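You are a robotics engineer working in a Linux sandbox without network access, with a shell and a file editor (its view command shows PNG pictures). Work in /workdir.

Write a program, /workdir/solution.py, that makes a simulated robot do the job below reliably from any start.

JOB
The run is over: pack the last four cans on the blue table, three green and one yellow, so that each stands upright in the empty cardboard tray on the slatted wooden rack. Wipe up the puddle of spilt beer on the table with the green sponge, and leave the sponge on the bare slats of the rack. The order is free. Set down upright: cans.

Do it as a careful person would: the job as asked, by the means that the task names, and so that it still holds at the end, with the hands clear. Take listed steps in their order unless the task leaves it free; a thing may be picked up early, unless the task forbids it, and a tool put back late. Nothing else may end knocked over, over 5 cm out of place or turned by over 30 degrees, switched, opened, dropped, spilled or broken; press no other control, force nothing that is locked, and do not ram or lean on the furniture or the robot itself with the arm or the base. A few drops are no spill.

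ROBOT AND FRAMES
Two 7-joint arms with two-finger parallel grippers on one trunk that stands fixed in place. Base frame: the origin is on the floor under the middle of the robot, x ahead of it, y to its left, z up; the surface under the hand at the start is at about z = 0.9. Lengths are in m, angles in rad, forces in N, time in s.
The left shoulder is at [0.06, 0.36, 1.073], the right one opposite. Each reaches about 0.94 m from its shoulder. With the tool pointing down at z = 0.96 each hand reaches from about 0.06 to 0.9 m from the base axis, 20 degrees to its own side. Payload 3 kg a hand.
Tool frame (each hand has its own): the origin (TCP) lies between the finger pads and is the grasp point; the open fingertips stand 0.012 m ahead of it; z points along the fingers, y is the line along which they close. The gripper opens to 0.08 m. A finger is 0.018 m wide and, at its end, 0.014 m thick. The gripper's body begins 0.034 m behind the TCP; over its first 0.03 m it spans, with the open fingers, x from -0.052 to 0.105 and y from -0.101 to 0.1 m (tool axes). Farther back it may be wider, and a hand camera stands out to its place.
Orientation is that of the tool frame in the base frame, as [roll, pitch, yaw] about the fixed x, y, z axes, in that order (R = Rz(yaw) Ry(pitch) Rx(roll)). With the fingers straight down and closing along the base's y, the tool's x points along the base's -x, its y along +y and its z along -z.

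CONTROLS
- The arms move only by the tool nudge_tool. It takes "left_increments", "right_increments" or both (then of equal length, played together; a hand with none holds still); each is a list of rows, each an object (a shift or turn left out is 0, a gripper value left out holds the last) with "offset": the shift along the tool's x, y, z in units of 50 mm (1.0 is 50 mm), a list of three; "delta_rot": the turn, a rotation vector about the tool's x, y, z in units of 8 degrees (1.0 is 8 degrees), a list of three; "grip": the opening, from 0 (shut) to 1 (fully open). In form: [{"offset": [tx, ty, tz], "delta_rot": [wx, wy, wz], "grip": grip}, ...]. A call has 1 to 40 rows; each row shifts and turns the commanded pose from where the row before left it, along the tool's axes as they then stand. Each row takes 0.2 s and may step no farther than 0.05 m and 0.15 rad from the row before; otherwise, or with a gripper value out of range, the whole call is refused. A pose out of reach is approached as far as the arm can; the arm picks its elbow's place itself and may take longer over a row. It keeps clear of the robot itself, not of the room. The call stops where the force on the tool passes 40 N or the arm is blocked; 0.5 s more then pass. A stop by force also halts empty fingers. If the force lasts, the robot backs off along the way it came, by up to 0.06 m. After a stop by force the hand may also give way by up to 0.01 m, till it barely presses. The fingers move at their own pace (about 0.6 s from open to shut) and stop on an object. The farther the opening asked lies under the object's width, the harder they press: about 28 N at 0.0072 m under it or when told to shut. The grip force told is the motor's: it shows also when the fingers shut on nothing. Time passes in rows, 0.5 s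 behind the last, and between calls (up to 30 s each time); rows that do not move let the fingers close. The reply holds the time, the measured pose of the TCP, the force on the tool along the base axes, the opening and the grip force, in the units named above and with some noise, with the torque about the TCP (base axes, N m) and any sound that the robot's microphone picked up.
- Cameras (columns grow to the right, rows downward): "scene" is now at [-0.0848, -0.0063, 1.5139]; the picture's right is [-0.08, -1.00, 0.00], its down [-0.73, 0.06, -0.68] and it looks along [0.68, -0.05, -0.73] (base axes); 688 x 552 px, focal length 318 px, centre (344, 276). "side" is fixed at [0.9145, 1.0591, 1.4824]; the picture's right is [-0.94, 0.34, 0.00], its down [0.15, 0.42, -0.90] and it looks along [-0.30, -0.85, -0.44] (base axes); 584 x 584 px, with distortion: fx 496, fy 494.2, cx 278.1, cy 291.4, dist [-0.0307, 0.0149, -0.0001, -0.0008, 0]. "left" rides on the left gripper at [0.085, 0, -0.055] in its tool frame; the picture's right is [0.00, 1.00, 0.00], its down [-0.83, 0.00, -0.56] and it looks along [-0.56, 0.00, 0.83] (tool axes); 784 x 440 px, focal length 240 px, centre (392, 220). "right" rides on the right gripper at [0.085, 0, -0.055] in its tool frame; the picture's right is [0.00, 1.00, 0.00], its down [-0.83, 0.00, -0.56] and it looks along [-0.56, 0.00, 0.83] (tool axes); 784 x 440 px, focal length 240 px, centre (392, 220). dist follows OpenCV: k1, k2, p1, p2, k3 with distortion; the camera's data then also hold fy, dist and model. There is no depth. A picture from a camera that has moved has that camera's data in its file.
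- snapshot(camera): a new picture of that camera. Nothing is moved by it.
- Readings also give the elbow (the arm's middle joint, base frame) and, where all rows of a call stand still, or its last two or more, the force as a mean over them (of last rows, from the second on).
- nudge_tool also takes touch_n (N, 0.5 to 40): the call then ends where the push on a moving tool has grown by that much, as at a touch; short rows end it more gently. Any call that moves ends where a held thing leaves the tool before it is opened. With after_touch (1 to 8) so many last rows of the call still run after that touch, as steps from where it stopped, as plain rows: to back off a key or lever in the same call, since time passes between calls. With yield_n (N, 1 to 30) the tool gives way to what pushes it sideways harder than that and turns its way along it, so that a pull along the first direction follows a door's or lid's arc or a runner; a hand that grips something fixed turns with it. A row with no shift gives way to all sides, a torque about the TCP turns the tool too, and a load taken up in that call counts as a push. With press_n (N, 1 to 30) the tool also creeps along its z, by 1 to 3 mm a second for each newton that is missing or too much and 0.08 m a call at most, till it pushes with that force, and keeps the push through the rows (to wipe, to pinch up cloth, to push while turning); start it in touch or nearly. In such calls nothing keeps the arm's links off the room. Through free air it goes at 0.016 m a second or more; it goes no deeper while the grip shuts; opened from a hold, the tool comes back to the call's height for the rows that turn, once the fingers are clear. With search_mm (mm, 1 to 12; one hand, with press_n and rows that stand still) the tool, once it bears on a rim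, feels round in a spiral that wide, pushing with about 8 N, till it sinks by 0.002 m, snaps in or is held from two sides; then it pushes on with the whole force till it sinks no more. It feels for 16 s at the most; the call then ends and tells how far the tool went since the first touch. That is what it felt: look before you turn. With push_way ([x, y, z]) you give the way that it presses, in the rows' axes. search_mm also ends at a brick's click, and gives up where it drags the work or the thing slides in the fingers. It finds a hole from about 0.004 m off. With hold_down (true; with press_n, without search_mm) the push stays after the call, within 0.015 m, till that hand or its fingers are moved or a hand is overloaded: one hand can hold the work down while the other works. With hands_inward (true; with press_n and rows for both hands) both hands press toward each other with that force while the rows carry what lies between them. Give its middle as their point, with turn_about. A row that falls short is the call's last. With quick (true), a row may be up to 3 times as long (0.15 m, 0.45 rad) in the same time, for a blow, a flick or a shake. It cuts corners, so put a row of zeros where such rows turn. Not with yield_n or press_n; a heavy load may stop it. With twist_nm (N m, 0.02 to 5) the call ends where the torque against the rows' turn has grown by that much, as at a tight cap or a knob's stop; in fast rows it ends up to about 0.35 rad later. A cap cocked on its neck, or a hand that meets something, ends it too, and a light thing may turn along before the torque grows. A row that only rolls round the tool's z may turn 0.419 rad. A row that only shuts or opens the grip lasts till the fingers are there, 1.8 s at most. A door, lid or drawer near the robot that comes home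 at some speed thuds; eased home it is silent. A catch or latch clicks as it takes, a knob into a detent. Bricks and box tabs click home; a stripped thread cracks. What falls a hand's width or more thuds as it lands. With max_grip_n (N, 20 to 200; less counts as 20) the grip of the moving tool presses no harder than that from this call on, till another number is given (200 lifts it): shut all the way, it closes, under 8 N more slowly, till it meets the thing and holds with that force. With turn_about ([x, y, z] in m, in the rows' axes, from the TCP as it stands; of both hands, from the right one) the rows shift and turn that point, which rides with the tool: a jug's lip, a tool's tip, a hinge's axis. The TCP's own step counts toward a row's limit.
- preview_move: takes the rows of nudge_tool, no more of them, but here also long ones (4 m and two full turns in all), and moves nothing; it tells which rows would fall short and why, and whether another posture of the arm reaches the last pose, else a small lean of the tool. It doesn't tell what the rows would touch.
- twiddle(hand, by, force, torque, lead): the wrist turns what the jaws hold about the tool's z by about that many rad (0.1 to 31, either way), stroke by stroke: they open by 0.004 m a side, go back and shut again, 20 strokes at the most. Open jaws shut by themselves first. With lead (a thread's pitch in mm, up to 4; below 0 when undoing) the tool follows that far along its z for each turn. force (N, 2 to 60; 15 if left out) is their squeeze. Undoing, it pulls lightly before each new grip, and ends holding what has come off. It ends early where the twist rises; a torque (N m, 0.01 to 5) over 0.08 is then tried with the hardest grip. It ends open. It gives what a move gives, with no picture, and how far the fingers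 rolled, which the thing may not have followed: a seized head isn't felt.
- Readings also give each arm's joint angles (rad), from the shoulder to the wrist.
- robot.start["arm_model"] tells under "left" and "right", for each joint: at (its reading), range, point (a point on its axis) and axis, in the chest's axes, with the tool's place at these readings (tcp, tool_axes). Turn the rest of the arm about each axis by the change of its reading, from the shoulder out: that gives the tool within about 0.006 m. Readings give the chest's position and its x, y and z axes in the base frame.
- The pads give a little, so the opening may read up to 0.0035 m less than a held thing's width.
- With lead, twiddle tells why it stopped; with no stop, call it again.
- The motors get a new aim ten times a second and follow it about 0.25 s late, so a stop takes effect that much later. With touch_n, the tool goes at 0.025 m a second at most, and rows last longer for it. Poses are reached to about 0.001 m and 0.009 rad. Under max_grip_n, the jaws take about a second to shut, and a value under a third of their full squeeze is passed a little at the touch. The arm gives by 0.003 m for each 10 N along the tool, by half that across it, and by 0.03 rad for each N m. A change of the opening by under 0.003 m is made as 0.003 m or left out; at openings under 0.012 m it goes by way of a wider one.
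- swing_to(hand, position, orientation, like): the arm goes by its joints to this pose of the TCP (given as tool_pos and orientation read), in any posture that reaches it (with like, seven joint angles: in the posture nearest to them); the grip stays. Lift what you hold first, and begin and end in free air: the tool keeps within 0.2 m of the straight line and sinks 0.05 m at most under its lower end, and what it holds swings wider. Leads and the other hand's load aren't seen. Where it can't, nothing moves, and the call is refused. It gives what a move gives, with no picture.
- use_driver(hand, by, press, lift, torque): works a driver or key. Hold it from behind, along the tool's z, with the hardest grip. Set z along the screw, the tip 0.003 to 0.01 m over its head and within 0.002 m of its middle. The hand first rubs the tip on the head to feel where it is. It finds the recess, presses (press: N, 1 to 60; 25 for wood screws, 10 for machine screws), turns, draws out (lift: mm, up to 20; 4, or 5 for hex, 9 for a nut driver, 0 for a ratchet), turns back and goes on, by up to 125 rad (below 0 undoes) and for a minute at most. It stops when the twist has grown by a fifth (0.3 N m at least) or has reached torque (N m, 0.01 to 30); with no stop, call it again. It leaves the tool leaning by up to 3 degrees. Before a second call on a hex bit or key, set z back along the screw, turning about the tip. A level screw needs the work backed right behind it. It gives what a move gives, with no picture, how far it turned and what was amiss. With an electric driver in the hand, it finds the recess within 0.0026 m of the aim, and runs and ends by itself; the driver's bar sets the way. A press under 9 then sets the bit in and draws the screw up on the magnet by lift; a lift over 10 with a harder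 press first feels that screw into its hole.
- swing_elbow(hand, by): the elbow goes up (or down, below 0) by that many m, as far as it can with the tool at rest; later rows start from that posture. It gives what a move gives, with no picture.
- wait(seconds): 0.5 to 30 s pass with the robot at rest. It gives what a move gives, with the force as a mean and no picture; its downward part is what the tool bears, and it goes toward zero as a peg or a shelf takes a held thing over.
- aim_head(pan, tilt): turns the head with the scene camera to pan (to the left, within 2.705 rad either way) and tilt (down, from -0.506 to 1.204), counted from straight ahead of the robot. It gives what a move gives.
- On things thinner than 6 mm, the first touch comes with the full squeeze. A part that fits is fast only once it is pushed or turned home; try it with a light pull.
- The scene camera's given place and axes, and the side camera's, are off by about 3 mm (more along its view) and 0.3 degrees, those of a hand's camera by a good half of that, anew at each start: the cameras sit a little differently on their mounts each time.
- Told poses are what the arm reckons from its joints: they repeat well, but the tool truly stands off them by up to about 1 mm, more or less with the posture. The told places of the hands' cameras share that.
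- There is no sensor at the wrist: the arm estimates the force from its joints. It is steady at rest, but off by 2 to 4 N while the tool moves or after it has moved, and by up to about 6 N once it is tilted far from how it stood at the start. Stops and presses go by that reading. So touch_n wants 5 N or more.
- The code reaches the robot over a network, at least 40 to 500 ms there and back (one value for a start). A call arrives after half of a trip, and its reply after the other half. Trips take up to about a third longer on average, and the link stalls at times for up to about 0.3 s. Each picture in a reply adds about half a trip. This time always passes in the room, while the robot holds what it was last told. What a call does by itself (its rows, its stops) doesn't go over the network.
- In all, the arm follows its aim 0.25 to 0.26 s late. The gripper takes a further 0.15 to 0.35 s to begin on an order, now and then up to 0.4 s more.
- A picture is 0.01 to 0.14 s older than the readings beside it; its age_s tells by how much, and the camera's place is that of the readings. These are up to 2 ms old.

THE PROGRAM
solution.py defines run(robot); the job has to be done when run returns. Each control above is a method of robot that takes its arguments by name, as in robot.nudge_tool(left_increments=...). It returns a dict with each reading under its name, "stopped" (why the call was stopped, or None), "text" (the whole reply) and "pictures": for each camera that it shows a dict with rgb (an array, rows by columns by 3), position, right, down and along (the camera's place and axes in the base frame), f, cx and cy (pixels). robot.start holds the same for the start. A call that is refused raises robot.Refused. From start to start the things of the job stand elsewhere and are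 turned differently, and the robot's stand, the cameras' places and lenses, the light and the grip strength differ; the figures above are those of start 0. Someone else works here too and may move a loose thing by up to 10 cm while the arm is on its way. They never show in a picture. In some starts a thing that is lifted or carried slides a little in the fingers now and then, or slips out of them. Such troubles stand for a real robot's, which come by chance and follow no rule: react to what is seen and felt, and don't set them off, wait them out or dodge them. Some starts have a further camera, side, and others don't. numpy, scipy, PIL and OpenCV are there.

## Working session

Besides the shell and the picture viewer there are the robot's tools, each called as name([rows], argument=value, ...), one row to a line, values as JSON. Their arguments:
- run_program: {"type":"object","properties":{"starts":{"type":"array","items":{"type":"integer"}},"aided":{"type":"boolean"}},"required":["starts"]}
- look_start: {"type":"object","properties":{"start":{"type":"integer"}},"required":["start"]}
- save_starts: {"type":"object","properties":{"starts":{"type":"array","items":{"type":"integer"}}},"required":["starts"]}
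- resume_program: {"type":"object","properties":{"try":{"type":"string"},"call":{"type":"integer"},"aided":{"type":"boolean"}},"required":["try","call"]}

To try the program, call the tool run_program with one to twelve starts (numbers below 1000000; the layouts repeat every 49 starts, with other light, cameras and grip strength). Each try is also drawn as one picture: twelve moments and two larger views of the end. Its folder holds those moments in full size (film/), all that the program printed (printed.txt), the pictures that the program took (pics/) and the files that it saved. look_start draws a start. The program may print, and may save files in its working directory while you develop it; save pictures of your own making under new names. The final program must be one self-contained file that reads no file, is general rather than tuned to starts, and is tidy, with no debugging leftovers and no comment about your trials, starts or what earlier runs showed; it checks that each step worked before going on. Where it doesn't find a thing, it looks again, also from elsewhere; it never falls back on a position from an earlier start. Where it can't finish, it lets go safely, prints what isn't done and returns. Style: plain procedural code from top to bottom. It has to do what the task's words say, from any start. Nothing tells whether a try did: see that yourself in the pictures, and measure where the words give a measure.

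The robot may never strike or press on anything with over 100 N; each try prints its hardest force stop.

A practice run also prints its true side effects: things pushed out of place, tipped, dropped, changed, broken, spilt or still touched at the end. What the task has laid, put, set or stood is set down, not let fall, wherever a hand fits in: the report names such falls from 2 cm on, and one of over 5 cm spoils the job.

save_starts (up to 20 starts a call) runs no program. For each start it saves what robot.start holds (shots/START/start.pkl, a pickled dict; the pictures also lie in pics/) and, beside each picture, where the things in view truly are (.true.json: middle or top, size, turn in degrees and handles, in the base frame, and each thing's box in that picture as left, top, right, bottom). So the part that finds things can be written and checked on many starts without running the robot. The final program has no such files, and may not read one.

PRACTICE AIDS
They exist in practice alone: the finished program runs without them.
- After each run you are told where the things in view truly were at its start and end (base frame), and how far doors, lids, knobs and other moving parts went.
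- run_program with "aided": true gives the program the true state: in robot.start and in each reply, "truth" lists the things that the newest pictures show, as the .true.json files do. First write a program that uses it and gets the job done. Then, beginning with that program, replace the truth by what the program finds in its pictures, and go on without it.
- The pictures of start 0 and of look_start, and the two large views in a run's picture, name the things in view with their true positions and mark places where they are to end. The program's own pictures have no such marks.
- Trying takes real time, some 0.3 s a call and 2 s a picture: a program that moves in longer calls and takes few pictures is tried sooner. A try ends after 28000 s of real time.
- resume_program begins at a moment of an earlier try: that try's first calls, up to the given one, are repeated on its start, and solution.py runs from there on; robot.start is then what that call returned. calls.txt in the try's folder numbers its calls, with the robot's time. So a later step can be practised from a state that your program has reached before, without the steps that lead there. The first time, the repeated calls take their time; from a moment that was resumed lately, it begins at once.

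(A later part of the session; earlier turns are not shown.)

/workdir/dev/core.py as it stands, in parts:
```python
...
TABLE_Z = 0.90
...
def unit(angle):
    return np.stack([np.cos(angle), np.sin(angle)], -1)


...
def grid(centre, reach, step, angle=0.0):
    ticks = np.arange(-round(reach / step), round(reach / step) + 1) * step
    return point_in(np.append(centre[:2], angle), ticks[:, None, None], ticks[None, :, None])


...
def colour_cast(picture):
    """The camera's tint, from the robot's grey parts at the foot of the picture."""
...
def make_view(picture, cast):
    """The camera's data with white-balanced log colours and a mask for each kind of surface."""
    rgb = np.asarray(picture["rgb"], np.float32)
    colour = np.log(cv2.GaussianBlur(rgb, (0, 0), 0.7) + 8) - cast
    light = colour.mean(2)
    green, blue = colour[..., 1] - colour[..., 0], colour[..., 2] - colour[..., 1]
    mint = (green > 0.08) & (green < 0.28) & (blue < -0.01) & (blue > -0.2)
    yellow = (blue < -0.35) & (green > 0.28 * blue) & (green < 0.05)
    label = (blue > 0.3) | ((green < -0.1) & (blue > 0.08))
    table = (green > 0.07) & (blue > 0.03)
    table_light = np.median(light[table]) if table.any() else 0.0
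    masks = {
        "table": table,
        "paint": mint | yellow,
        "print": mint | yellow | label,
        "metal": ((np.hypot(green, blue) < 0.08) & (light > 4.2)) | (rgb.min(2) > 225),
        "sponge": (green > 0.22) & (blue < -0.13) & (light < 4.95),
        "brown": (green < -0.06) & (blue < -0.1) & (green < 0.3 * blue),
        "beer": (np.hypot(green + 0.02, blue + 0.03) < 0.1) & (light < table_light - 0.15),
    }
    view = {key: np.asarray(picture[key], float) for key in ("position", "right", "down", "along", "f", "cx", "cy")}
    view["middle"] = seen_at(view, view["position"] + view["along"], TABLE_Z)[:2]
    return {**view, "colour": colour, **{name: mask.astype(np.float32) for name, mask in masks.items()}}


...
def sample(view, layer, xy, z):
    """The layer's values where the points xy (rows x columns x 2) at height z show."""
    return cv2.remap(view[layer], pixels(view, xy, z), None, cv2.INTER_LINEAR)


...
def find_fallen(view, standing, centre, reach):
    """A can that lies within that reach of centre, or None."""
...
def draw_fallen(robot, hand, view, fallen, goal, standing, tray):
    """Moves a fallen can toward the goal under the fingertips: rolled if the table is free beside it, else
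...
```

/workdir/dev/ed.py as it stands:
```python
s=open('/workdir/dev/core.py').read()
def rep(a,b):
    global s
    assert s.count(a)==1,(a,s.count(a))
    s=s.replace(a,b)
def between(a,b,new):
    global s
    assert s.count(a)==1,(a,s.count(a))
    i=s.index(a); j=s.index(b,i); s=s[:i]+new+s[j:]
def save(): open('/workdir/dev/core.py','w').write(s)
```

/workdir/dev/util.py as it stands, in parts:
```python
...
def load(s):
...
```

```bash
cd /workdir; sed -n 700,1050p dev/core.py; cat dev/devtail.py; cat dev/exp_resume.py
```

```text
def locate_cans(robot, tray, missed, stuck):
    """The loose standing cans, the packed ones and a fallen one or None.

    What has twice been missed at a close look, or could twice not be taken up, is left out. A packed can near a
    spot counts as on it.
    """
    cans, fallen = [], None
    for view in views_round(robot):
        cans += [can for can in find_cans(view, tray)
                 if all(distance(can, other) > 0.05 for other in cans) and not ruled_out(can, missed)]
        if len(cans) < CAN_COUNT and fallen is None:
            seen = find_fallen(view, cans, view["middle"], SIGHT)
            fallen = None if seen is None or ruled_out(seen, stuck) else seen
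        if len(cans) + (fallen is not None) >= CAN_COUNT:
            break
    packed = [can for can in cans if gap_to_tray(tray, can) < 0]
    for can, spot in product(packed, TRAY_SPOTS):
        if distance(can, point_in(tray, *spot)) < 0.025:
            can[:2] = point_in(tray, *spot)
    return [can for can in cans if gap_to_tray(tray, can) >= 0], packed, fallen


def aim_at_can(robot, hand, can, tilt, others):
    """Brings the hand down over the can, looking twice. Gives the pose for taking it, or None if it isn't there."""
    grasp, = plan_grasp(hand, can, tilt, others)[1]
    for height in (0.13, 0.06):
        can = find_can_near(look(robot, hand), can) if move(robot, hand, [grasp + height * UP]) else None
        if can is None:
            return None
        grasp = pose(can, can[2] - grasp_depth(tilt), *grasp[3:])
    return grasp


def carry_can(robot, hand, grasp, path, others):
    """Takes the can under the hand and sets it down at the end of that path. True if it was."""
    low, gate, over, slot = path
    hold = CAN_H - grasp_depth(grasp[4])
    low[2] = hold + carry_height(grasp, gate, others, max(SCALE_Z, grasp[2] - hold))
    way = [pose(grasp, low[2], *grasp[3:]), low, pose(gate, max(low[2], gate[2]), *gate[3:])]
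    if not (path_is_free(robot, hand, [grasp, *way, over, slot]) and move(robot, hand, [grasp + 0.055 * UP])
            and move(robot, hand, [grasp], step=0.005, touch_n=8)):
        return False
    set_grip(robot, hand, 0.0)
    if (holds_can(hand) and move(robot, hand, way, step=0.03) and move(robot, hand, [over], step=0.03)
            and holds_can(hand) and lower_till_touch(robot, hand, slot, 0.008) < 0.035 and holds_can(hand)):
        set_grip(robot, hand, OPEN)
        move(robot, hand, [over, gate + 0.04 * UP], step=0.03)
        return True
    if holds_can(hand):
        rise(robot, hand, way[-1][2])
        move(robot, hand, [pose(grasp, way[-1][2], *grasp[3:])], step=0.03)
        lower_till_touch(robot, hand, grasp, 0.008)
    set_grip(robot, hand, OPEN)
    return False


def aim_at_fallen(robot, hand, fallen, standing):
    """Brings the hand high over a fallen can. Gives the can's exact place, or None, and the picture of it."""
    rise(robot, hand, 1.15)
    for _ in range(3):
        move(robot, hand, [pose(fallen, 1.15, grasp_across(hand, fallen, -1.8)[3])])
        view = look(robot, hand)
        expected, fallen = fallen, find_fallen(view, standing, fallen, 0.12)
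        if fallen is None:
            break
        fallen[2] += np.pi * np.round((expected[2] - fallen[2]) / np.pi)
        if distance(fallen, expected) < 0.025:
            break
    return fallen, view


def take_fallen(robot, hand, grasp):
    """Comes down round a fallen can, which may lie on something, and grips it. True if it is held."""
    if not (move(robot, hand, [pose(grasp, 1.15, grasp[3])])
            and move(robot, hand, [grasp + 0.09 * UP], step=0.02, touch_n=8)):
        return False
    move(robot, hand, [grasp], step=0.005, touch_n=8)
    if current_pose(hand)[2] - grasp[2] > 0.033:
        return False
    set_grip(robot, hand, 2 * CAN_R - 0.005)
    round_it = now[hand + "_gripper_width"] > 2 * CAN_R - 0.0025
    set_grip(robot, hand, 0.0 if round_it else OPEN)
    return holds_can(hand)


def draw_fallen(robot, hand, view, fallen, goal, standing, tray):
    """Moves a fallen can toward the goal under the fingertips: rolled if the table is free beside it, else
    drawn lengthwise."""
    ahead, aside = place_in(fallen, goal)
    across = fallen[2] + np.copysign(np.pi / 2, aside)
    flank = grid(fallen[:2] + 0.06 * unit(across), 0.07, 0.01, across)[6:9]
    if sample(view, "table", flank, TABLE_Z).mean() > 0.7:
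        xy, way, press = fallen[:2] - 0.01 * unit(across), 0.066 * unit(across), 5
    else:
        xy, way, press = fallen[:2], np.clip(ahead, -0.12, 0.12) * unit(fallen[2]), 12
    for heading, tilt in ((across, 0.0), (across + np.pi, 0.0), (across, -0.3), (across + np.pi, 0.3)):
        start = with_roll_near(hand, pose(xy, TABLE_Z + 2 * CAN_R + 0.011, heading, tilt), -0.8)
        if hand_fits(hand, start, standing, tray):
            rise(robot, hand, 1.15)
            if move(robot, hand, [pose(start, 1.15, *start[3:]), start + 0.06 * UP]):
                height = lower_till_touch(robot, hand, start, 0.008)
                if now["stopped"] and height < 0.04:
                    end = pose(xy + way, start[2] + height, *start[3:])
                    move(robot, hand, [end], step=0.005, press_n=press, touch_n=25)
            return


def shift_fallen(robot, hand, fallen, place, standing, tray):
    """Lays a fallen can on the place, drawing it clear first if it can't be taken. True if it was laid there."""
    for draws_left in range(3, -1, -1):
        fallen, view = aim_at_fallen(robot, hand, fallen, standing)
        if fallen is None or gap_to_tray(tray, fallen) < 0:
            return False
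        grasp, end = plan_shift(view, hand, fallen, place, standing, tray) or (None, None)
        if grasp is not None and take_fallen(robot, hand, grasp):
            break
        if not draws_left:
            return False
        inward, along = place_in(tray, place)
        mid_table = point_in(tray, inward, 0.15 * along + 0.85 * place_in(tray, fallen)[1])
        draw_fallen(robot, hand, view, fallen, mid_table, standing, tray)
    z = current_pose(hand)[2] + 0.015
    if distance(fallen, place) > 0.03:
        z = max(z, SCALE_Z + CAN_R + HEADROOM)
    way = [pose(grasp, z, grasp[3]), pose(end, z, grasp[3]), pose(end, z, end[3])]
    arrived = move(robot, hand, way, step=0.03)
    if holds_can(hand):
        lower_till_touch(robot, hand, pose(current_pose(hand), end[2], current_pose(hand)[3]), 0.008)
    set_grip(robot, hand, OPEN)
    return arrived


def points_with_foot(robot, hand, fallen):
    """Looks closely at both ends of a fallen can. True if the one that it points with is its foot."""
    details = []
    for can in (fallen, fallen + [0, 0, np.pi]):
        p = with_roll_near(hand, pose(point_in(can, 0.06, 0.0), TABLE_Z + 0.1, can[2]), -0.3)
        move(robot, hand, [p + 0.12 * UP, p])
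        details.append(end_detail(look(robot, hand), can))
        rise(robot, hand, p[2] + 0.12)
    return details[0] < details[1]


def tip_up(robot, hand, fallen):
    """Takes a fallen can by its neck and tips it up over its foot."""
    path = tipping_path(hand, fallen)
    if (path_is_free(robot, hand, [path[0] + 0.12 * UP] + path)
            and move(robot, hand, [path[0] + 0.12 * UP, path[0] + 0.06 * UP])):
        move(robot, hand, [path[0]], step=0.005, touch_n=8)
        if current_pose(hand)[2] - path[0][2] < 0.005:
            set_grip(robot, hand, 0.0)
            if holds_can(hand) and move(robot, hand, path, step=0.015):
                move(robot, hand, [path[-1] - 0.008 * UP], step=0.0025, touch_n=5)
            set_grip(robot, hand, OPEN)


def stand_up(robot, fallen, standing, tray):
    """Lays a fallen can on a clear part of the table, turns its foot outward and tips it up.

    False if the can could not be taken from where it lay.
    """
    found = search(robot, lambda view: find_clear_place(view, fallen, tray))
    if found is None:
        return False
    carrier, hand, place = found
    laid = shift_fallen(robot, carrier, fallen, place, standing, tray)
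    if carrier != hand:
        park(robot, carrier)
    fallen = aim_at_fallen(robot, hand, place, standing)[0] if laid else None
    if fallen is not None and not points_with_foot(robot, hand, fallen):
        turned = shift_fallen(robot, hand, fallen + [0, 0, np.pi], place, standing, tray)
        fallen = aim_at_fallen(robot, hand, place, standing)[0] if turned else None
    if fallen is not None and distance(fallen, place) < 0.05:
        tip_up(robot, hand, fallen)
    park(robot, hand)
    return laid


def choose_move(robot, loose, packed, tray, failed):
    """The (hand, can, tilt, path) for packing a can or, if no hand can, for passing one to the other; or None."""
    moves = plan_packing(loose, packed, tray, failed)
    if moves:
        hand, can, spot, tilt = moves[0]
        return hand, can, tilt, plan_set_down(hand, tray, spot, tilt, packed)[1]
    return plan_hand_over(look(robot, "scene"), loose, packed, tray) if loose else None


def pack_cans(robot, tray):
    """Packs can after can, looking anew before each. Gives the tray's place and the cans outside it and in it."""
    failed, missed, stuck = [], [], []
    for tries_left in range(5 * CAN_COUNT, -1, -1):
        loose, packed, fallen = locate_cans(robot, tray, missed, stuck)
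        if len(packed) >= CAN_COUNT or not tries_left or (not loose and fallen is None):
            return tray, loose, packed
        chosen = choose_move(robot, loose, packed, tray, failed)
        carried = False
        if chosen is not None:
            hand, can, tilt, path = chosen
            others = [other for other in loose if other is not can] + packed
            if fallen is not None:
                others += [np.append(point_in(fallen, way, 0.0), TABLE_Z + 2 * CAN_R) for way in (-0.06, 0, 0.06)]
            grasp = aim_at_can(robot, hand, can, tilt, others)
            carried = grasp is not None and carry_can(robot, hand, grasp, path, others)
            park(robot, hand)
            if grasp is None:
                missed.append(can)
            if not carried:
                failed.append(chosen)
        elif fallen is None:
            missed += loose
        elif stand_up(robot, fallen, packed + loose, tray):
            missed = []
        else:
            stuck.append(fallen)
        seen = locate_tray(robot, tray if carried else None)  # a falling can may have shifted the tray
        tray = tray if seen is None else seen


# ---------------------------------------------------------------- the sponge

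def pick_sponge(robot, hand, sponge, roll):
    """Takes the sponge across its width and lifts it. Gives its exact place, or None with the hand empty."""
    def grasp_at(place):
        return with_roll_near(hand, pose(place, place[3] + SPONGE_HOLD, place[2]), roll, np.pi)

    for _ in range(3):
        grasp = grasp_at(sponge)
        roll = arm_posture(hand, grasp)[1]
        rise(robot, hand, 1.16)
        move(robot, hand, [pose(grasp, 1.16, grasp[3]), grasp + 0.08 * UP])
        seen = find_sponges(look(robot, hand), sponge[3], sponge, 0.2)
        if not seen:
            return None
        expected, sponge = sponge, seen[0]
        if distance(sponge, expected) < 0.025:
            break
    grasp = grasp_at(sponge)
    if move(robot, hand, [grasp + 0.06 * UP]):
        move(robot, hand, [grasp], step=0.005, touch_n=8)
    if distance(current_pose(hand), grasp) > 0.008 or current_pose(hand)[2] - grasp[2] > 0.012:
        return None
    set_grip(robot, hand, 0.024)
    if holds_sponge(hand) and move(robot, hand, [grasp + 0.1 * UP], step=0.03) and holds_sponge(hand):
        return sponge
    lay_down(robot, hand, grasp)
    return None


def lay_down(robot, hand, p):
    """Sets the sponge, if it is still held, down at that pose, and opens the hand."""
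    if holds_sponge(hand):
        move(robot, hand, [pose(p, max(current_pose(hand)[2], p[2] + 0.035), p[3]), p + 0.035 * UP])
        lower_till_touch(robot, hand, p, 0.012)
    set_grip(robot, hand, OPEN)


def wipe(robot, hand, wet, heading, spread):
    """Presses the sponge on the table and draws it over the wet points and back, in two lanes."""
    frame = np.append(wet.mean(0), heading)
    inward, along = place_in(frame, wet)
    near, far = inward.min() + 0.032 - spread, inward.max() - 0.024 + spread
    left, right = along.max() + 0.01 + spread, along.min() + 0.008 - spread
    corners = [point_in(frame, *corner) for corner in ((far, left), (far, right), (near, right), (near, left))]
    shoulder = SHOULDER[hand][:2]
    corners = [shoulder + (corner - shoulder) * max(1.0, NEAREST / distance(corner, shoulder)) for corner in corners]
    first = with_roll_near(hand, pose(corners[0], TABLE_Z + SPONGE_HOLD, heading), -2.0)
    if move(robot, hand, [first + 0.1 * UP, first + 0.03 * UP]) and holds_sponge(hand):
        height = lower_till_touch(robot, hand, first, 0.011)
        if height < 0.015:
            lanes = [pose(corner, first[2] + height - 0.001, first[3]) for corner in corners]
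            move(robot, hand, lanes, step=0.012, press_n=5)
    rise(robot, hand, first[2] + 0.1)


def sponge_is_stowed(sponge, tray):
    return sponge is not None and sponge[3] == RACK_Z and gap_to_tray(tray, sponge) > SPONGE_WIDTH / 2


def wipe_and_stow(robot, tray, loose):
    """Wipes till the beer is gone and leaves the sponge on the slats. Tells whether each of them is done."""
    wet, site = search(robot, find_puddle) or (None, None)
    wipes = 0
    for attempt in range(7):
        sponge = search(robot, find_sponge)
        dry = wet is not None and wipes > 0 and beer_is_gone(look(robot, "scene"), site)
        to_wipe = wet is not None and not dry and wipes < 3
        if sponge is None or attempt == 6 or (sponge_is_stowed(sponge, tray) and not to_wipe):
            return dry, sponge_is_stowed(sponge, tray)
        if to_wipe and any(gap_to_lane(can, sponge[:2], wet.mean(0)) < 0.17 for can in loose):
            return False, False  # the hand would knock a can over
        hand = min(SIDE, key=lambda name: distance(SHOULDER[name], sponge))
        spot = search(robot, lambda view: find_rack_spot(view, hand, tray))
        exact = pick_sponge(robot, hand, sponge, (-1.4, -1.4, 0.2, -2.0)[attempt % 4])
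        if exact is not None:
            # The close picture shows by how much the far one misplaces things on the table.
            correction = (exact - sponge)[:2] * (distance(exact, sponge) < 0.015)
            if to_wipe:
                wipe(robot, hand, wet + correction, tray[2], 0.004 * wipes)
                wipes += holds_sponge(hand)
            if spot is None:
                spot = with_roll_near(hand, pose(exact, exact[3] + SPONGE_HOLD, tray[2]), -2.0)
            lay_down(robot, hand, spot)
        park(robot, hand)


# ---------------------------------------------------------------- the job

def let_go(robot, hand):
    """Sets down whatever the hand holds and parks it."""
    if holds_can(hand) or holds_sponge(hand):
        p = current_pose(hand)
        move(robot, hand, [pose(p, TABLE_Z, *p[3:])], step=0.005, touch_n=8)
    set_grip(robot, hand, OPEN)
    park(robot, hand)


def run(robot):
    now.update(robot.start)
    for camera in ("scene", "left", "right"):
        casts[camera] = colour_cast(robot.start["pictures"][camera])

    packed, dry, stowed = [], False, False
    try:
        for hand in SIDE:
            park(robot, hand)
        tray = locate_tray(robot, None)
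        if tray is None:
            print("The tray was not found.")
        else:
            tray, loose, packed = pack_cans(robot, tray)
            dry, stowed = wipe_and_stow(robot, tray, loose)
            if len(packed) < CAN_COUNT:
                tray, loose, packed = pack_cans(robot, tray)
    except robot.Refused as refusal:
        print(f"The robot refused a call: {refusal}")
        for hand in SIDE:
            let_go(robot, hand)

    if len(packed) < CAN_COUNT:
        print(f"Not done: only {len(packed)} of the {CAN_COUNT} cans were seen to stand in the tray.")
    if not dry:
        print("Not done: the puddle was not seen to be wiped up.")
    if not stowed:
        print("Not done: the sponge was not seen to lie on the rack's slats.")
    if len(packed) >= CAN_COUNT and dry and stowed:
        print("Done: the cans stand in the tray, the table is dry and the sponge lies on the slats.")


# ======== development logging (not part of the final program)
import json as _json, time as _time
def _log(*a):
    with open('log.txt', 'a') as f: print(f"[{now.get('time', 0):.1f}]", *a, file=f)
def _fmt(x):
    if isinstance(x, np.ndarray): return f'<{len(x)} pts {np.round(x.mean(0), 3)}>' if x.ndim > 1 else str(np.round(x, 4).tolist())
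    if isinstance(x, (list, tuple)): return '(' + ', '.join(_fmt(y) for y in x) + ')'
    if isinstance(x, (float, np.floating)): return f'{x:.4f}'
    return str(x)
def _traced(fn):
    def g(*a, **k):
        r = fn(*a, **k); _log(fn.__name__, '->', _fmt(r)); return r
    return g
for _n in ('find_cans', 'find_tray', 'find_sponge', 'find_puddle', 'beer_is_gone', 'find_rack_spot', 'plan_packing', 'aim_at_can', 'carry_can', 'plan_hand_over', 'pick_sponge', 'lower_till_touch', 'path_is_free', 'locate_tray', 'stand_up', 'find_fallen', 'find_can_near', 'find_clear_place', 'end_detail', 'draw_fallen', 'take_fallen', 'points_with_foot', 'plan_shift', 'shift_fallen', 'tip_up'):
    if _n in globals(): globals()[_n] = _traced(globals()[_n])
class _Proxy:
    def __init__(s, r): s.r = r; s.n = 0; s.start = r.start; s.Refused = r.Refused
    def __getattr__(s, name):
        def call(**k):
            r = getattr(s.r, name)(**k); s.n += 1
            if name == 'snapshot':
                _log(f'#{s.n} snapshot', k['camera'])
                for q in r.get('truth', []):
                    if q['name'].endswith(' can') and q.get('tilt', 0) > 8: _log('   TRUE', q['name'], q['centre'], 'tilt', q['tilt'], 'dir', round(np.radians(q['yaw'] + 90), 2))
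                with open('truth.jsonl', 'a') as f: f.write(_json.dumps({'n': s.n, 'cam': k['camera'], 'time': now['time'], 'truth': r.get('truth', []), 'now': {q: now[q] for q in now if q.endswith(('tool_pos', 'orientation', 'width'))}}) + '\n')
            elif name == 'nudge_tool':
                h = 'left' if 'left_increments' in k else 'right'
                _log(f'#{s.n}', h, len(k[h + '_increments']), {q: v for q, v in k.items() if 'incr' not in q} or '', r[h + '_tool_pos'], 'F', r[h + '_wrist_force'], 'w', r[h + '_gripper_width'], r[h + '_grip_force'], 'E', r[h + '_elbow'], 'STOP ' + r['stopped'] if r['stopped'] else '', r.get('sound') or '')
            else: _log(f'#{s.n}', name, r['text'][:200] if name == 'preview_move' else (r['left_elbow'], r['right_elbow'], r['stopped']) if name == 'swing_elbow' else '')
            return r
        return call
_run = run
def run(robot):
    _run(_Proxy(robot))

def run(robot):
    robot = _Proxy(robot); now.update(robot.start)
    robot.start = {**robot.start, 'pictures': {c: robot.snapshot(camera=c)['pictures'][c] for c in ('scene', 'left', 'right')}}
    _run(robot)
```

```bash
cd /workdir; ls runs | tail -8; ls runs/025_start120/pics | tail -30; grep -E "find_fallen|draw_fallen|plan_shift|take_fallen|snapshot left|find_clear_place" runs/025_start120/log.txt | head -40
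```

```text
023_start204
023_start205
023_start206
023_start207
023_start208
023_start209
024_start202
025_start120
270_scene.json
270_scene.png
272_right.json
272_right.png
275_scene.json
275_scene.png
277_left.json
277_left.png
279_left.json
279_left.png
293_scene.json
293_scene.png
294_scene.json
294_scene.png
296_right.json
296_right.png
299_scene.json
299_scene.png
300_scene.json
300_scene.png
301_scene.json
301_scene.png
302_scene.json
302_scene.png
304_left.json
304_left.png
322_scene.json
322_scene.png
323_scene.json
323_scene.png
[216.7] #2 snapshot left
[234.8] find_fallen -> [0.6336, 0.0087, -1.05]
[234.8] find_clear_place -> (left, left, [0.4845, 0.4616, 1.6409])
[239.9] #16 snapshot left
[239.9] find_fallen -> [0.6164, 0.0184, -1.3]
[239.9] plan_shift -> None
[251.3] draw_fallen -> None
[256.6] #22 snapshot left
[256.6] find_fallen -> [0.6093, 0.0663, -1.25]
[258.4] #24 snapshot left
[258.4] find_fallen -> [0.6103, 0.0624, -1.25]
[258.4] plan_shift -> None
[272.8] draw_fallen -> None
[278.1] #31 snapshot left
[278.1] find_fallen -> [0.6062, 0.0842, -1.275]
[278.1] plan_shift -> None
[291.2] draw_fallen -> None
[296.5] #38 snapshot left
[296.5] find_fallen -> [0.5988, 0.1112, -1.25]
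[298.1] #40 snapshot left
[298.1] find_fallen -> [0.5992, 0.1092, -1.25]
[298.1] plan_shift -> None
[315.8] find_fallen -> [0.6001, 0.1019, -1.225]
[315.8] find_clear_place -> (left, left, [0.4845, 0.4616, 1.6409])
[321.3] #52 snapshot left
[321.3] find_fallen -> [0.5998, 0.1102, -1.25]
[321.3] plan_shift -> None
[335.5] draw_fallen -> None
[340.8] #59 snapshot left
[340.8] find_fallen -> [0.5936, 0.1397, -1.25]
[342.4] #61 snapshot left
[342.4] find_fallen -> [0.5923, 0.1375, -1.25]
[342.4] plan_shift -> None
[356.6] draw_fallen -> None
[361.8] #68 snapshot left
[361.8] find_fallen -> [0.5794, 0.1837, -1.225]
[363.6] #70 snapshot left
[363.6] find_fallen -> [0.5794, 0.1837, -1.25]
[363.6] plan_shift -> None
[376.9] draw_fallen -> None
```

View /workdir/runs/025_start120/pics/161_left.png

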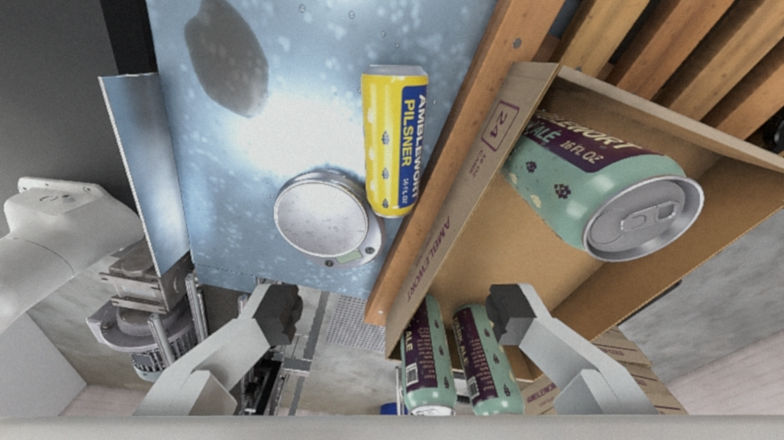

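```bash
cd /workdir/dev; cat > fl.py <<'E'
import json, numpy as np, sys
from PIL import Image
import core as c
def pic(p):
    d=json.load(open(p+'.json')); d['rgb']=np.array(Image.open(p+'.png').convert('RGB')); return d
R='/workdir/runs/025_start120/pics/'
import os
first=sorted(f for f in os.listdir(R) if f.endswith('left.png'))
print(first)
cast=c.colour_cast(pic(R+first[0][:-4]))
for name,f in (('161_left',[0.6164,0.0184,-1.3]),('169_left',[0.6103,0.0624,-1.25]),('176_left',[0.6062,0.0842,-1.275])):
    if not os.path.exists(R+name+'.png'): continue
    v=c.make_view(pic(R+name),cast); f=np.array(f)
    for s in (1,-1):
        across=f[2]+s*np.pi/2
        flank=c.grid(f[:2]+0.06*c.unit(across),0.07,0.01,across)[6:9]
        print(name,s,{k:round(float(c.sample(v,k,flank,c.TABLE_Z).mean()),2) for k in ('table','metal','brown','print','beer')}, np.exp(c.sample(v,'colour',flank,c.TABLE_Z)).mean((0,1)).round())
E
python fl.py
```

```text
['138_left.png', '152_left.png', '159_left.png', '161_left.png', '169_left.png', '177_left.png', '180_left.png', '192_left.png', '200_left.png', '202_left.png', '210_left.png', '212_left.png', '220_left.png', '222_left.png', '236_left.png', '238_left.png', '241_left.png', '245_left.png', '259_left.png', '277_left.png', '279_left.png', '304_left.png']
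161_left 1 {'table': 0.2, 'metal': 0.01, 'brown': 0.71, 'print': 0.0, 'beer': 0.05} [114.  96.  82.]
161_left -1 {'table': 0.09, 'metal': 0.9, 'brown': 0.0, 'print': 0.0, 'beer': 0.04} [204. 208. 210.]
169_left 1 {'table': 0.39, 'metal': 0.03, 'brown': 0.51, 'print': 0.0, 'beer': 0.05} [111. 101.  94.]
169_left -1 {'table': 0.3, 'metal': 0.66, 'brown': 0.0, 'print': 0.0, 'beer': 0.07} [192. 201. 205.]
```

```bash
cd /workdir/dev; grep -E "find_fallen|draw_fallen|plan_shift|take_fallen|snapshot (left|right)|find_clear_place" ../runs/024_start202/log.txt | head -24; ls ../runs/024_start202/pics | grep png | tr '\n' ' '
cat > fl.py <<'E'
import json, numpy as np, sys, os, re
from PIL import Image
import core as c
def pic(p):
    d=json.load(open(p+'.json')); d['rgb']=np.array(Image.open(p+'.png').convert('RGB')); return d
for run in ('025_start120','024_start202'):
    R=f'/workdir/runs/{run}/pics/'
    for cam in ('left','right'):
        fs=sorted(f[:-4] for f in os.listdir(R) if f.endswith(cam+'.png'))
        cast=c.colour_cast(pic(R+fs[0]))
        for name in fs:
            p=pic(R+name)
            if not 1.19<p['position'][2]<1.22: continue
            v=c.make_view(p,cast)
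            f=c.find_fallen(v,[],np.array(p['position'][:2]),0.2)
            if f is None: continue
            out=[]
            for s in (1,-1):
                across=f[2]+s*np.pi/2
                flank=c.grid(f[:2]+0.06*c.unit(across),0.07,0.01,across)[6:9]
                t=c.sample(v,'table',flank,c.TABLE_Z)>0.5
                v['min']=p['rgb'].min(2).astype(np.float32)
                m=c.sample(v,'min',flank,c.TABLE_Z)
                out.append([round(float(x),2) for x in (t.mean(),(t|(m>225)).mean(),(t|(m>200)).mean())])
            print(run,name,f.round(3),out)
E
python fl.py
```

```text
[150.5] #2 snapshot left
[150.5] #3 snapshot right
[161.3] #10 snapshot right
[166.0] find_fallen -> None
[166.0] #14 snapshot left
[166.0] find_fallen -> None
[166.0] #15 snapshot right
[166.0] find_fallen -> [0.4007, -0.4025, 1.55]
[166.0] find_clear_place -> (right, left, [0.4644, 0.2846, 1.2251])
[169.3] #18 snapshot right
[169.3] find_fallen -> [0.3992, -0.4105, -1.575]
[169.3] plan_shift -> ([0.3992, -0.4105, 0.937, 4.7082, 0.0], [0.4644, 0.2846, 0.937, 4.3667, 0.0])
[177.3] take_fallen -> False
[192.4] draw_fallen -> None
[197.2] #29 snapshot right
[197.2] find_fallen -> [0.4043, -0.3127, 1.55]
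[198.7] #31 snapshot right
[198.7] find_fallen -> [0.4018, -0.3206, 1.55]
[198.7] plan_shift -> ([0.4018, -0.3206, 0.937, 4.6916, 0.0], [0.4644, 0.2846, 0.937, 4.3667, 0.0])
[206.5] take_fallen -> False
[221.2] draw_fallen -> None
[226.0] #42 snapshot right
[226.0] find_fallen -> [0.4058, -0.2368, 1.525]
[227.2] #44 snapshot right
107_scene.png 108_left.png 109_right.png 114_scene.png 116_right.png 120_scene.png 121_left.png 122_right.png 123_scene.png 125_right.png 138_right.png 141_right.png 154_right.png 156_right.png 171_scene.png 173_right.png 176_scene.png 177_scene.png 179_right.png 196_left.png 199_left.png 202_left.png 206_left.png 220_left.png 232_scene.png 234_right.png 237_scene.png 238_scene.png 240_left.png 242_left.png 257_scene.png 258_scene.png 260_right.png 262_right.png 276_scene.png 277_scene.png 278_scene.png 279_scene.png 280_scene.png 282_left.png 300_scene.png 301_scene.png 025_start120 152_left [ 0.615  0.018 -1.3  ] [[0.22, 0.22, 0.22], [0.4, 0.4, 0.8]]
025_start120 159_left [ 0.61   0.065 -1.25 ] [[0.4, 0.4, 0.4], [0.56, 0.64, 0.84]]
025_start120 161_left [ 0.611  0.062 -1.25 ] [[0.38, 0.38, 0.38], [0.27, 0.27, 0.78]]
025_start120 169_left [ 0.606  0.084 -1.275] [[0.49, 0.49, 0.49], [0.42, 0.42, 0.96]]
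025_start120 177_left [ 0.599  0.112 -1.25 ] [[0.64, 0.64, 0.64], [0.42, 1.0, 1.0]]
025_start120 180_left [ 0.6    0.11  -1.275] [[0.6, 0.6, 0.6], [0.24, 0.24, 0.98]]
025_start120 192_left [ 0.599  0.111 -1.3  ] [[0.64, 0.64, 0.64], [0.33, 0.93, 1.0]]
025_start120 200_left [ 0.593  0.14  -1.25 ] [[0.73, 0.73, 0.73], [0.44, 0.71, 1.0]]
025_start120 202_left [ 0.593  0.137 -1.25 ] [[0.76, 0.76, 0.76], [0.22, 0.44, 1.0]]
025_start120 210_left [ 0.579  0.185 -1.225] [[0.96, 0.96, 0.96], [0.6, 0.93, 1.0]]
025_start120 212_left [ 0.58   0.185 -1.25 ] [[0.96, 0.96, 0.96], [0.29, 0.96, 1.0]]
025_start120 220_left [ 0.569  0.226 -1.225] [[1.0, 1.0, 1.0], [0.56, 0.82, 1.0]]
025_start120 222_left [ 0.569  0.223 -1.225] [[1.0, 1.0, 1.0], [0.29, 0.93, 1.0]]
025_start120 236_left [ 0.488  0.463 -1.45 ] [[1.0, 1.0, 1.0], [0.53, 0.84, 1.0]]
025_start120 245_left [ 0.491  0.463 -1.475] [[1.0, 1.0, 1.0], [0.58, 0.91, 1.0]]
025_start120 259_left [ 0.486  0.465 -1.5  ] [[1.0, 1.0, 1.0], [0.53, 0.53, 0.96]]
024_start202 196_left [0.467 0.291 1.2  ] [[0.78, 1.0, 1.0], [0.67, 1.0, 1.0]]
024_start202 206_left [0.468 0.288 1.2  ] [[0.78, 0.91, 1.0], [0.6, 0.98, 1.0]]
024_start202 220_left [0.468 0.273 1.225] [[0.6, 1.0, 1.0], [0.53, 1.0, 1.0]]
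024_start202 125_right [ 0.398 -0.409 -1.6  ] [[0.0, 0.0, 0.0], [0.0, 0.0, 0.0]]
024_start202 138_right [ 0.404 -0.312  1.55 ] [[0.0, 0.0, 0.0], [0.13, 0.13, 0.13]]
024_start202 141_right [ 0.402 -0.321 -1.6  ] [[0.33, 0.33, 0.33], [0.02, 0.02, 0.02]]
024_start202 154_right [ 0.406 -0.237  1.525] [[0.18, 0.18, 0.18], [0.58, 0.58, 0.58]]
024_start202 156_right [ 0.404 -0.245  1.55 ] [[0.49, 0.49, 0.49], [0.82, 0.82, 0.82]]
024_start202 179_right [ 0.478 -0.237  1.525] [[0.36, 0.36, 0.36], [0.73, 0.73, 0.73]]
```

```bash
cd /workdir/dev; cp core.py core_v6.py; python - <<'E'
from ed import *
rep('''        "table": table,
''','''        "table": table,
        "table or glare": table | (rgb.min(2) > 200),
''')
rep('''    if sample(view, "table", flank, TABLE_Z).mean() > 0.7:''','''    if sample(view, "table or glare", flank, TABLE_Z).mean() > 0.7:''')
save()
E
cat core.py devtail.py exp_resume.py > ../solution.py; diff core.py core_v6.py
```

```text
227d226
<         "table or glare": table | (rgb.min(2) > 200),
793c792
<     if sample(view, "table or glare", flank, TABLE_Z).mean() > 0.7:
---
>     if sample(view, "table", flank, TABLE_Z).mean() > 0.7:
```

resume_program(try="020_start120", call=108)

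```text
start 120: the program ran to its end; ended at 578 s after 160 calls; force stops 0; side effects: none; picture: runs/026_start120/film.png
truly, at the start (base frame, m): dark ale can middle [0.379, -0.037, 0.978], turned -148.0 degrees; empty tray top [0.812, -0.021, 0.945], turned -89.0 degrees; dark ale can middle [0.386, -0.179, 0.978], turned 5.0 degrees; dark ale can middle [0.398, -0.25, 0.978], turned 38.0 degrees; pilsner can middle [0.528, 0.132, 0.978], turned 143.0 degrees; sponge middle [0.397, 0.299, 0.916]; slatted rack top [0.88, 0.195, 0.942], turned -90.0 degrees; can tab middle [0.522, 0.123, 1.054], turned to -0.0 degrees (shut 0.0, open 85.0); can tab middle [0.39, -0.256, 1.054], turned to -0.0 degrees (shut 0.0, open 85.0); can tab middle [0.378, -0.171, 1.054], turned to -0.0 degrees (shut 0.0, open 85.0); can tab middle [0.387, -0.03, 1.054], turned to -0.0 degrees (shut 0.0, open 85.0); scale power key middle [0.576, -0.146, 0.924], slid to -0.0 (shut 0.0, open 0.002); scale zero key middle [0.63, -0.098, 0.924], slid to -0.0 (shut 0.0, open 0.002); digital scale middle [0.566, -0.08, 0.917], turned 41.0 degrees; empty tray middle [0.812, -0.021, 0.979], turned -89.0 degrees
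truly, at the end (base frame, m): dark ale can middle [0.729, 0.118, 1.023], turned -145.0 degrees; empty tray top [0.83, -0.026, 0.945], turned -89.0 degrees; dark ale can middle [0.83, -0.165, 1.023], turned 70.0 degrees; dark ale can middle [0.736, -0.168, 1.023], turned 45.0 degrees; pilsner can middle [0.751, -0.064, 1.023], turned -159.0 degrees; sponge middle [0.757, 0.359, 0.958]; slatted rack top [0.88, 0.195, 0.942], turned -90.0 degrees; near outfeed clamp knob middle [0.302, -0.69, 1.007], turned to 0.0 degrees (shut 0.0, open 180.0); far outfeed clamp knob middle [0.498, -0.69, 1.007], turned to 0.0 degrees (shut 0.0, open 180.0); air regulator knob middle [0.439, -0.894, 1.236], turned to 0.0 degrees (shut -135.0, open 135.0)
truly, parts that move: can tab turns from 0 (shut) to 85 (open) degrees: -0 at the start, -0 to -0 on the way, -0 at the end; can tab turns from 0 (shut) to 85 (open) degrees: -0 at the start, -0 to -0 on the way, -0 at the end; can tab turns from 0 (shut) to 85 (open) degrees: -0 at the start, -0 to -0 on the way, -0 at the end; can tab turns from 0 (shut) to 85 (open) degrees: -0 at the start, -0 to -0 on the way, -0 at the end; scale power key slides from 0 (shut) to 2 (open) mm: -0 at the start, -0 to -0 on the way, -0 at the end; scale zero key slides from 0 (shut) to 2 (open) mm: -0 at the start, -0 to -0 on the way, -0 at the end; near outfeed clamp knob turns from 0 (shut) to 180 (open) degrees: 0 at the start, 0 to 0 on the way, 0 at the end; far outfeed clamp knob turns from 0 (shut) to 180 (open) degrees: 0 at the start, 0 to 0 on the way, 0 at the end
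Done: the cans stand in the tray, the table is dry and the sponge lies on the slats.
```

```bash
cd /workdir; grep -E "find_fallen|draw_fallen|plan_shift|take_fallen|press_n|tip_up|points_with" runs/026_start120/log.txt | cut -c1-200 | head -40
```

```text
[235.6] find_fallen -> [0.6319, 0.0077, -1.05]
[240.8] find_fallen -> [0.6171, 0.016, -1.3]
[240.8] plan_shift -> None
[247.6] #19 left 14 {'press_n': 5, 'touch_n': 25} [0.5693, 0.0029, 0.9831] F [0.8, -0.6, 1.0] w 0.08 0.0 E [0.209, 0.2959, 1.357]  
[251.2] draw_fallen -> None
[256.4] find_fallen -> [0.6136, 0.0213, -1.325]
[256.4] plan_shift -> None
[263.8] #25 left 14 {'press_n': 5, 'touch_n': 25} [0.5651, 0.0106, 0.9803] F [-0.1, -0.2, 1.6] w 0.08 0.0 E [0.2001, 0.294, 1.3611]  
[267.4] draw_fallen -> None
[272.7] find_fallen -> [0.6149, 0.0238, -1.275]
[272.7] plan_shift -> None
[280.9] #32 left 14 {'press_n': 5, 'touch_n': 25} [0.5675, 0.0093, 0.98] F [0.5, -1.3, 0.7] w 0.08 0.1 E [0.1991, 0.288, 1.36]  
[284.5] draw_fallen -> None
[289.8] find_fallen -> [0.6116, 0.0247, -1.175]
[289.8] plan_shift -> None
[307.2] find_fallen -> [0.6101, 0.0053, -0.825]
[312.3] find_fallen -> [0.6119, 0.0286, -1.15]
[312.3] plan_shift -> None
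[320.1] #51 left 21 {'press_n': 12, 'touch_n': 25} [0.5763, 0.1231, 0.978] F [-0.9, -3.3, 11.4] w 0.08 0.3 E [0.1668, 0.3192, 1.379]  
[325.1] draw_fallen -> None
[330.4] find_fallen -> [0.6052, 0.0666, -1.2]
[332.0] find_fallen -> [0.6073, 0.0631, -1.225]
[332.0] plan_shift -> None
[341.9] #60 left 14 {'press_n': 5, 'touch_n': 25} [0.5562, 0.0446, 0.9723] F [0.6, -2.9, 3.8] w 0.0798 0.1 E [0.18, 0.294, 1.369]  
[345.6] draw_fallen -> None
[350.8] find_fallen -> [0.5885, 0.0603, -1.05]
[350.8] plan_shift -> None
[360.9] #67 left 14 {'press_n': 5, 'touch_n': 25} [0.542, 0.034, 0.9726] F [0.7, -0.5, 2.5] w 0.08 0.1 E [0.1761, 0.2871, 1.37]  
[364.5] draw_fallen -> None
[369.8] find_fallen -> [0.5679, 0.0541, -0.875]
[369.8] plan_shift -> ([0.5679, 0.0541, 0.937, 2.2666, 0.0], [0.4845, 0.4616, 0.937, 4.7825, 0.0])
[385.6] take_fallen -> True
[408.7] find_fallen -> [0.4923, 0.4642, -1.5]
[421.8] points_with_foot -> False
[428.4] find_fallen -> [0.4923, 0.4642, -1.475]
[428.4] plan_shift -> ([0.4923, 0.4642, 0.937, 1.6666, 0.0], [0.4845, 0.4616, 0.937, 4.7825, 0.0])
[443.1] take_fallen -> True
[461.8] find_fallen -> [0.4745, 0.4611, -1.55]
[478.8] tip_up -> None
[554.3] #150 left 21 {'press_n': 5} [0.4169, 0.1497, 0.9185] F [0.4, -3.2, 5.9] w 0.0266 14.0 E [0.091, 0.329, 1.3971]  
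```

View /workdir/runs/026_start120/film.png

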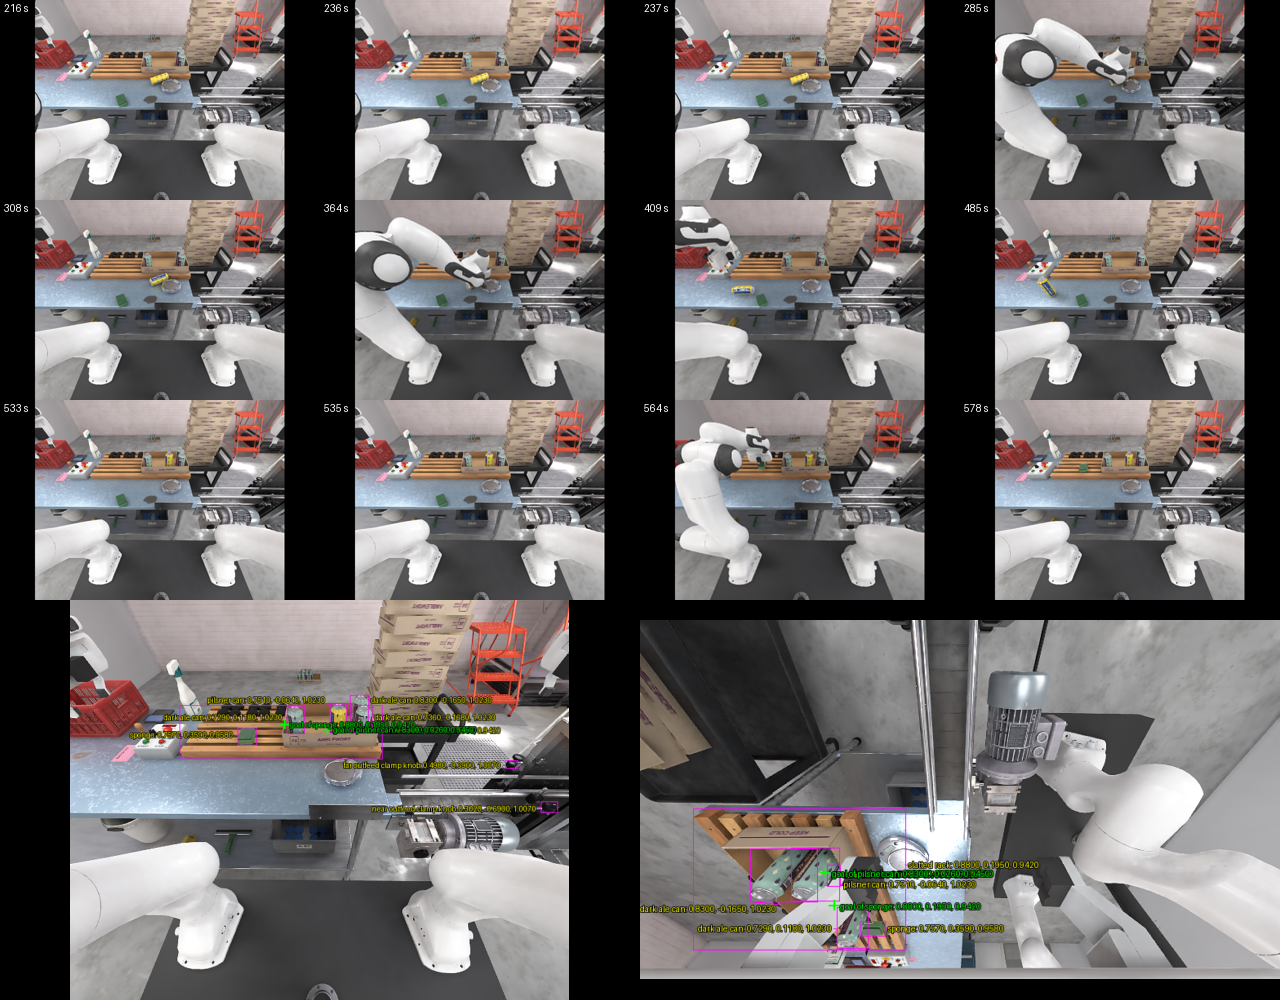

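```bash
cd /workdir/dev; python - <<'E'
from ed import *
rep('''def draw_fallen(robot, hand, view, fallen, goal, standing, tray):
    """Moves a fallen can toward the goal under the fingertips: rolled if the table is free beside it, else
    drawn lengthwise."""''','''def draw_fallen(robot, hand, view, fallen, goal, standing, tray, may_roll):
    """Moves a fallen can toward the goal under the fingertips.

    It is rolled if that is allowed and the table is free beside it, else drawn lengthwise.
    """''')
rep('''    if sample(view, "table or glare", flank''','''    if may_roll and sample(view, "table or glare", flank''')
rep('''        draw_fallen(robot, hand, view, fallen, mid_table, standing, tray)''','''        draw_fallen(robot, hand, view, fallen, mid_table, standing, tray, may_roll=draws_left % 2)''')
save()
E
cat core.py devtail.py exp_resume.py > ../solution.py; diff core.py core_v6.py
```

```text
227d226
<         "table or glare": table | (rgb.min(2) > 200),
787,791c786,788
< def draw_fallen(robot, hand, view, fallen, goal, standing, tray, may_roll):
<     """Moves a fallen can toward the goal under the fingertips.
< 
<     It is rolled if that is allowed and the table is free beside it, else drawn lengthwise.
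<     """
---
> def draw_fallen(robot, hand, view, fallen, goal, standing, tray):
>     """Moves a fallen can toward the goal under the fingertips: rolled if the table is free beside it, else
>     drawn lengthwise."""
795c792
<     if may_roll and sample(view, "table or glare", flank, TABLE_Z).mean() > 0.7:
---
>     if sample(view, "table", flank, TABLE_Z).mean() > 0.7:
824c821
<         draw_fallen(robot, hand, view, fallen, mid_table, standing, tray, may_roll=draws_left % 2)
---
>         draw_fallen(robot, hand, view, fallen, mid_table, standing, tray)
```

resume_program(try="020_start120", call=108)

```text
start 120: the program ran to its end; ended at 565 s after 156 calls; force stops 0; side effects: none; picture: runs/027_start120/film.png
truly, at the start (base frame, m): dark ale can middle [0.379, -0.037, 0.978], turned -148.0 degrees; empty tray top [0.812, -0.021, 0.945], turned -89.0 degrees; dark ale can middle [0.386, -0.179, 0.978], turned 5.0 degrees; dark ale can middle [0.398, -0.25, 0.978], turned 38.0 degrees; pilsner can middle [0.528, 0.132, 0.978], turned 143.0 degrees; sponge middle [0.397, 0.299, 0.916]; slatted rack top [0.88, 0.195, 0.942], turned -90.0 degrees; can tab middle [0.522, 0.123, 1.054], turned to -0.0 degrees (shut 0.0, open 85.0); can tab middle [0.39, -0.256, 1.054], turned to -0.0 degrees (shut 0.0, open 85.0); can tab middle [0.378, -0.171, 1.054], turned to -0.0 degrees (shut 0.0, open 85.0); can tab middle [0.387, -0.03, 1.054], turned to -0.0 degrees (shut 0.0, open 85.0); scale power key middle [0.576, -0.146, 0.924], slid to -0.0 (shut 0.0, open 0.002); scale zero key middle [0.63, -0.098, 0.924], slid to -0.0 (shut 0.0, open 0.002); digital scale middle [0.566, -0.08, 0.917], turned 41.0 degrees; empty tray middle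 [0.812, -0.021, 0.979], turned -89.0 degrees
truly, at the end (base frame, m): dark ale can middle [0.729, 0.118, 1.023], turned -145.0 degrees; empty tray top [0.83, -0.026, 0.945], turned -89.0 degrees; dark ale can middle [0.83, -0.165, 1.023], turned 70.0 degrees; dark ale can middle [0.736, -0.168, 1.023], turned 45.0 degrees; pilsner can middle [0.752, -0.052, 1.023], turned 119.0 degrees; sponge middle [0.753, 0.42, 0.958]; slatted rack top [0.88, 0.195, 0.942], turned -90.0 degrees; near outfeed clamp knob middle [0.302, -0.69, 1.007], turned to 0.0 degrees (shut 0.0, open 180.0); far outfeed clamp knob middle [0.498, -0.69, 1.007], turned to 0.0 degrees (shut 0.0, open 180.0); air regulator knob middle [0.439, -0.894, 1.236], turned to 0.0 degrees (shut -135.0, open 135.0)
truly, parts that move: can tab turns from 0 (shut) to 85 (open) degrees: -0 at the start, -0 to -0 on the way, -0 at the end; can tab turns from 0 (shut) to 85 (open) degrees: -0 at the start, -0 to -0 on the way, -0 at the end; can tab turns from 0 (shut) to 85 (open) degrees: -0 at the start, -0 to -0 on the way, -0 at the end; can tab turns from 0 (shut) to 85 (open) degrees: -0 at the start, -0 to -0 on the way, -0 at the end; scale power key slides from 0 (shut) to 2 (open) mm: -0 at the start, -0 to -0 on the way, -0 at the end; scale zero key slides from 0 (shut) to 2 (open) mm: -0 at the start, -0 to -0 on the way, -0 at the end; near outfeed clamp knob turns from 0 (shut) to 180 (open) degrees: 0 at the start, 0 to 0 on the way, 0 at the end; far outfeed clamp knob turns from 0 (shut) to 180 (open) degrees: 0 at the start, 0 to 0 on the way, 0 at the end
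Done: the cans stand in the tray, the table is dry and the sponge lies on the slats.
```

resume_program(try="023_start202", call=83)

```text
start 202: the program ran to its end; ended at 409 s after 141 calls; force stops 0; side effects: none; picture: runs/028_start202/film.png
truly, at the start (base frame, m): dark ale can middle [0.39, -0.139, 0.978], turned 15.0 degrees; empty tray top [0.812, -0.071, 0.945], turned -89.0 degrees; dark ale can middle [0.386, -0.229, 0.978], turned 5.0 degrees; dark ale can middle [0.398, -0.3, 0.978], turned 38.0 degrees; pilsner can middle [0.457, 0.243, 0.978], turned -119.0 degrees; sponge middle [0.412, 0.132, 0.916]; slatted rack top [0.88, 0.145, 0.942], turned -90.0 degrees; can tab middle [0.466, 0.238, 1.054], turned to -0.0 degrees (shut 0.0, open 85.0); can tab middle [0.39, -0.306, 1.054], turned to -0.0 degrees (shut 0.0, open 85.0); can tab middle [0.378, -0.221, 1.054], turned to -0.0 degrees (shut 0.0, open 85.0); can tab middle [0.38, -0.144, 1.054], turned to -0.0 degrees (shut 0.0, open 85.0); scale power key middle [0.576, -0.195, 0.924], slid to -0.0 (shut 0.0, open 0.002); digital scale middle [0.566, -0.13, 0.917], turned 41.0 degrees; scale zero key middle [0.63, -0.148, 0.924], slid to -0.0 (shut 0.0, open 0.002)
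truly, at the end (base frame, m): dark ale can middle [0.733, -0.221, 1.023], turned 16.0 degrees; empty tray top [0.812, -0.071, 0.945], turned -89.0 degrees; dark ale can middle [0.731, -0.035, 1.023], turned 47.0 degrees; dark ale can middle [0.732, -0.125, 1.023], turned -46.0 degrees; pilsner can middle [0.728, 0.072, 1.023], turned 169.0 degrees; sponge middle [0.755, 0.355, 0.958]; slatted rack top [0.88, 0.145, 0.942], turned -90.0 degrees; near outfeed clamp knob middle [0.302, -0.74, 1.007], turned to 0.0 degrees (shut 0.0, open 180.0); far outfeed clamp knob middle [0.498, -0.74, 1.007], turned to 0.0 degrees (shut 0.0, open 180.0); air regulator knob middle [0.439, -0.943, 1.236], turned to 0.0 degrees (shut -135.0, open 135.0)
truly, parts that move: can tab turns from 0 (shut) to 85 (open) degrees: -0 at the start, -0 to -0 on the way, -0 at the end; can tab turns from 0 (shut) to 85 (open) degrees: -0 at the start, -0 to -0 on the way, -0 at the end; can tab turns from 0 (shut) to 85 (open) degrees: -0 at the start, -0 to -0 on the way, -0 at the end; can tab turns from 0 (shut) to 85 (open) degrees: -0 at the start, -0 to -0 on the way, -0 at the end; scale power key slides from 0 (shut) to 2 (open) mm: -0 at the start, -0 to -0 on the way, -0 at the end; scale zero key slides from 0 (shut) to 2 (open) mm: -0 at the start, -0 to -0 on the way, -0 at the end; near outfeed clamp knob turns from 0 (shut) to 180 (open) degrees: 0 at the start, 0 to 0 on the way, 0 at the end; can tab turns from 0 (shut) to 85 (open) degrees: 0 at the start, 0 to 0 on the way, -0 at the end
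Done: the cans stand in the tray, the table is dry and the sponge lies on the slats.
```

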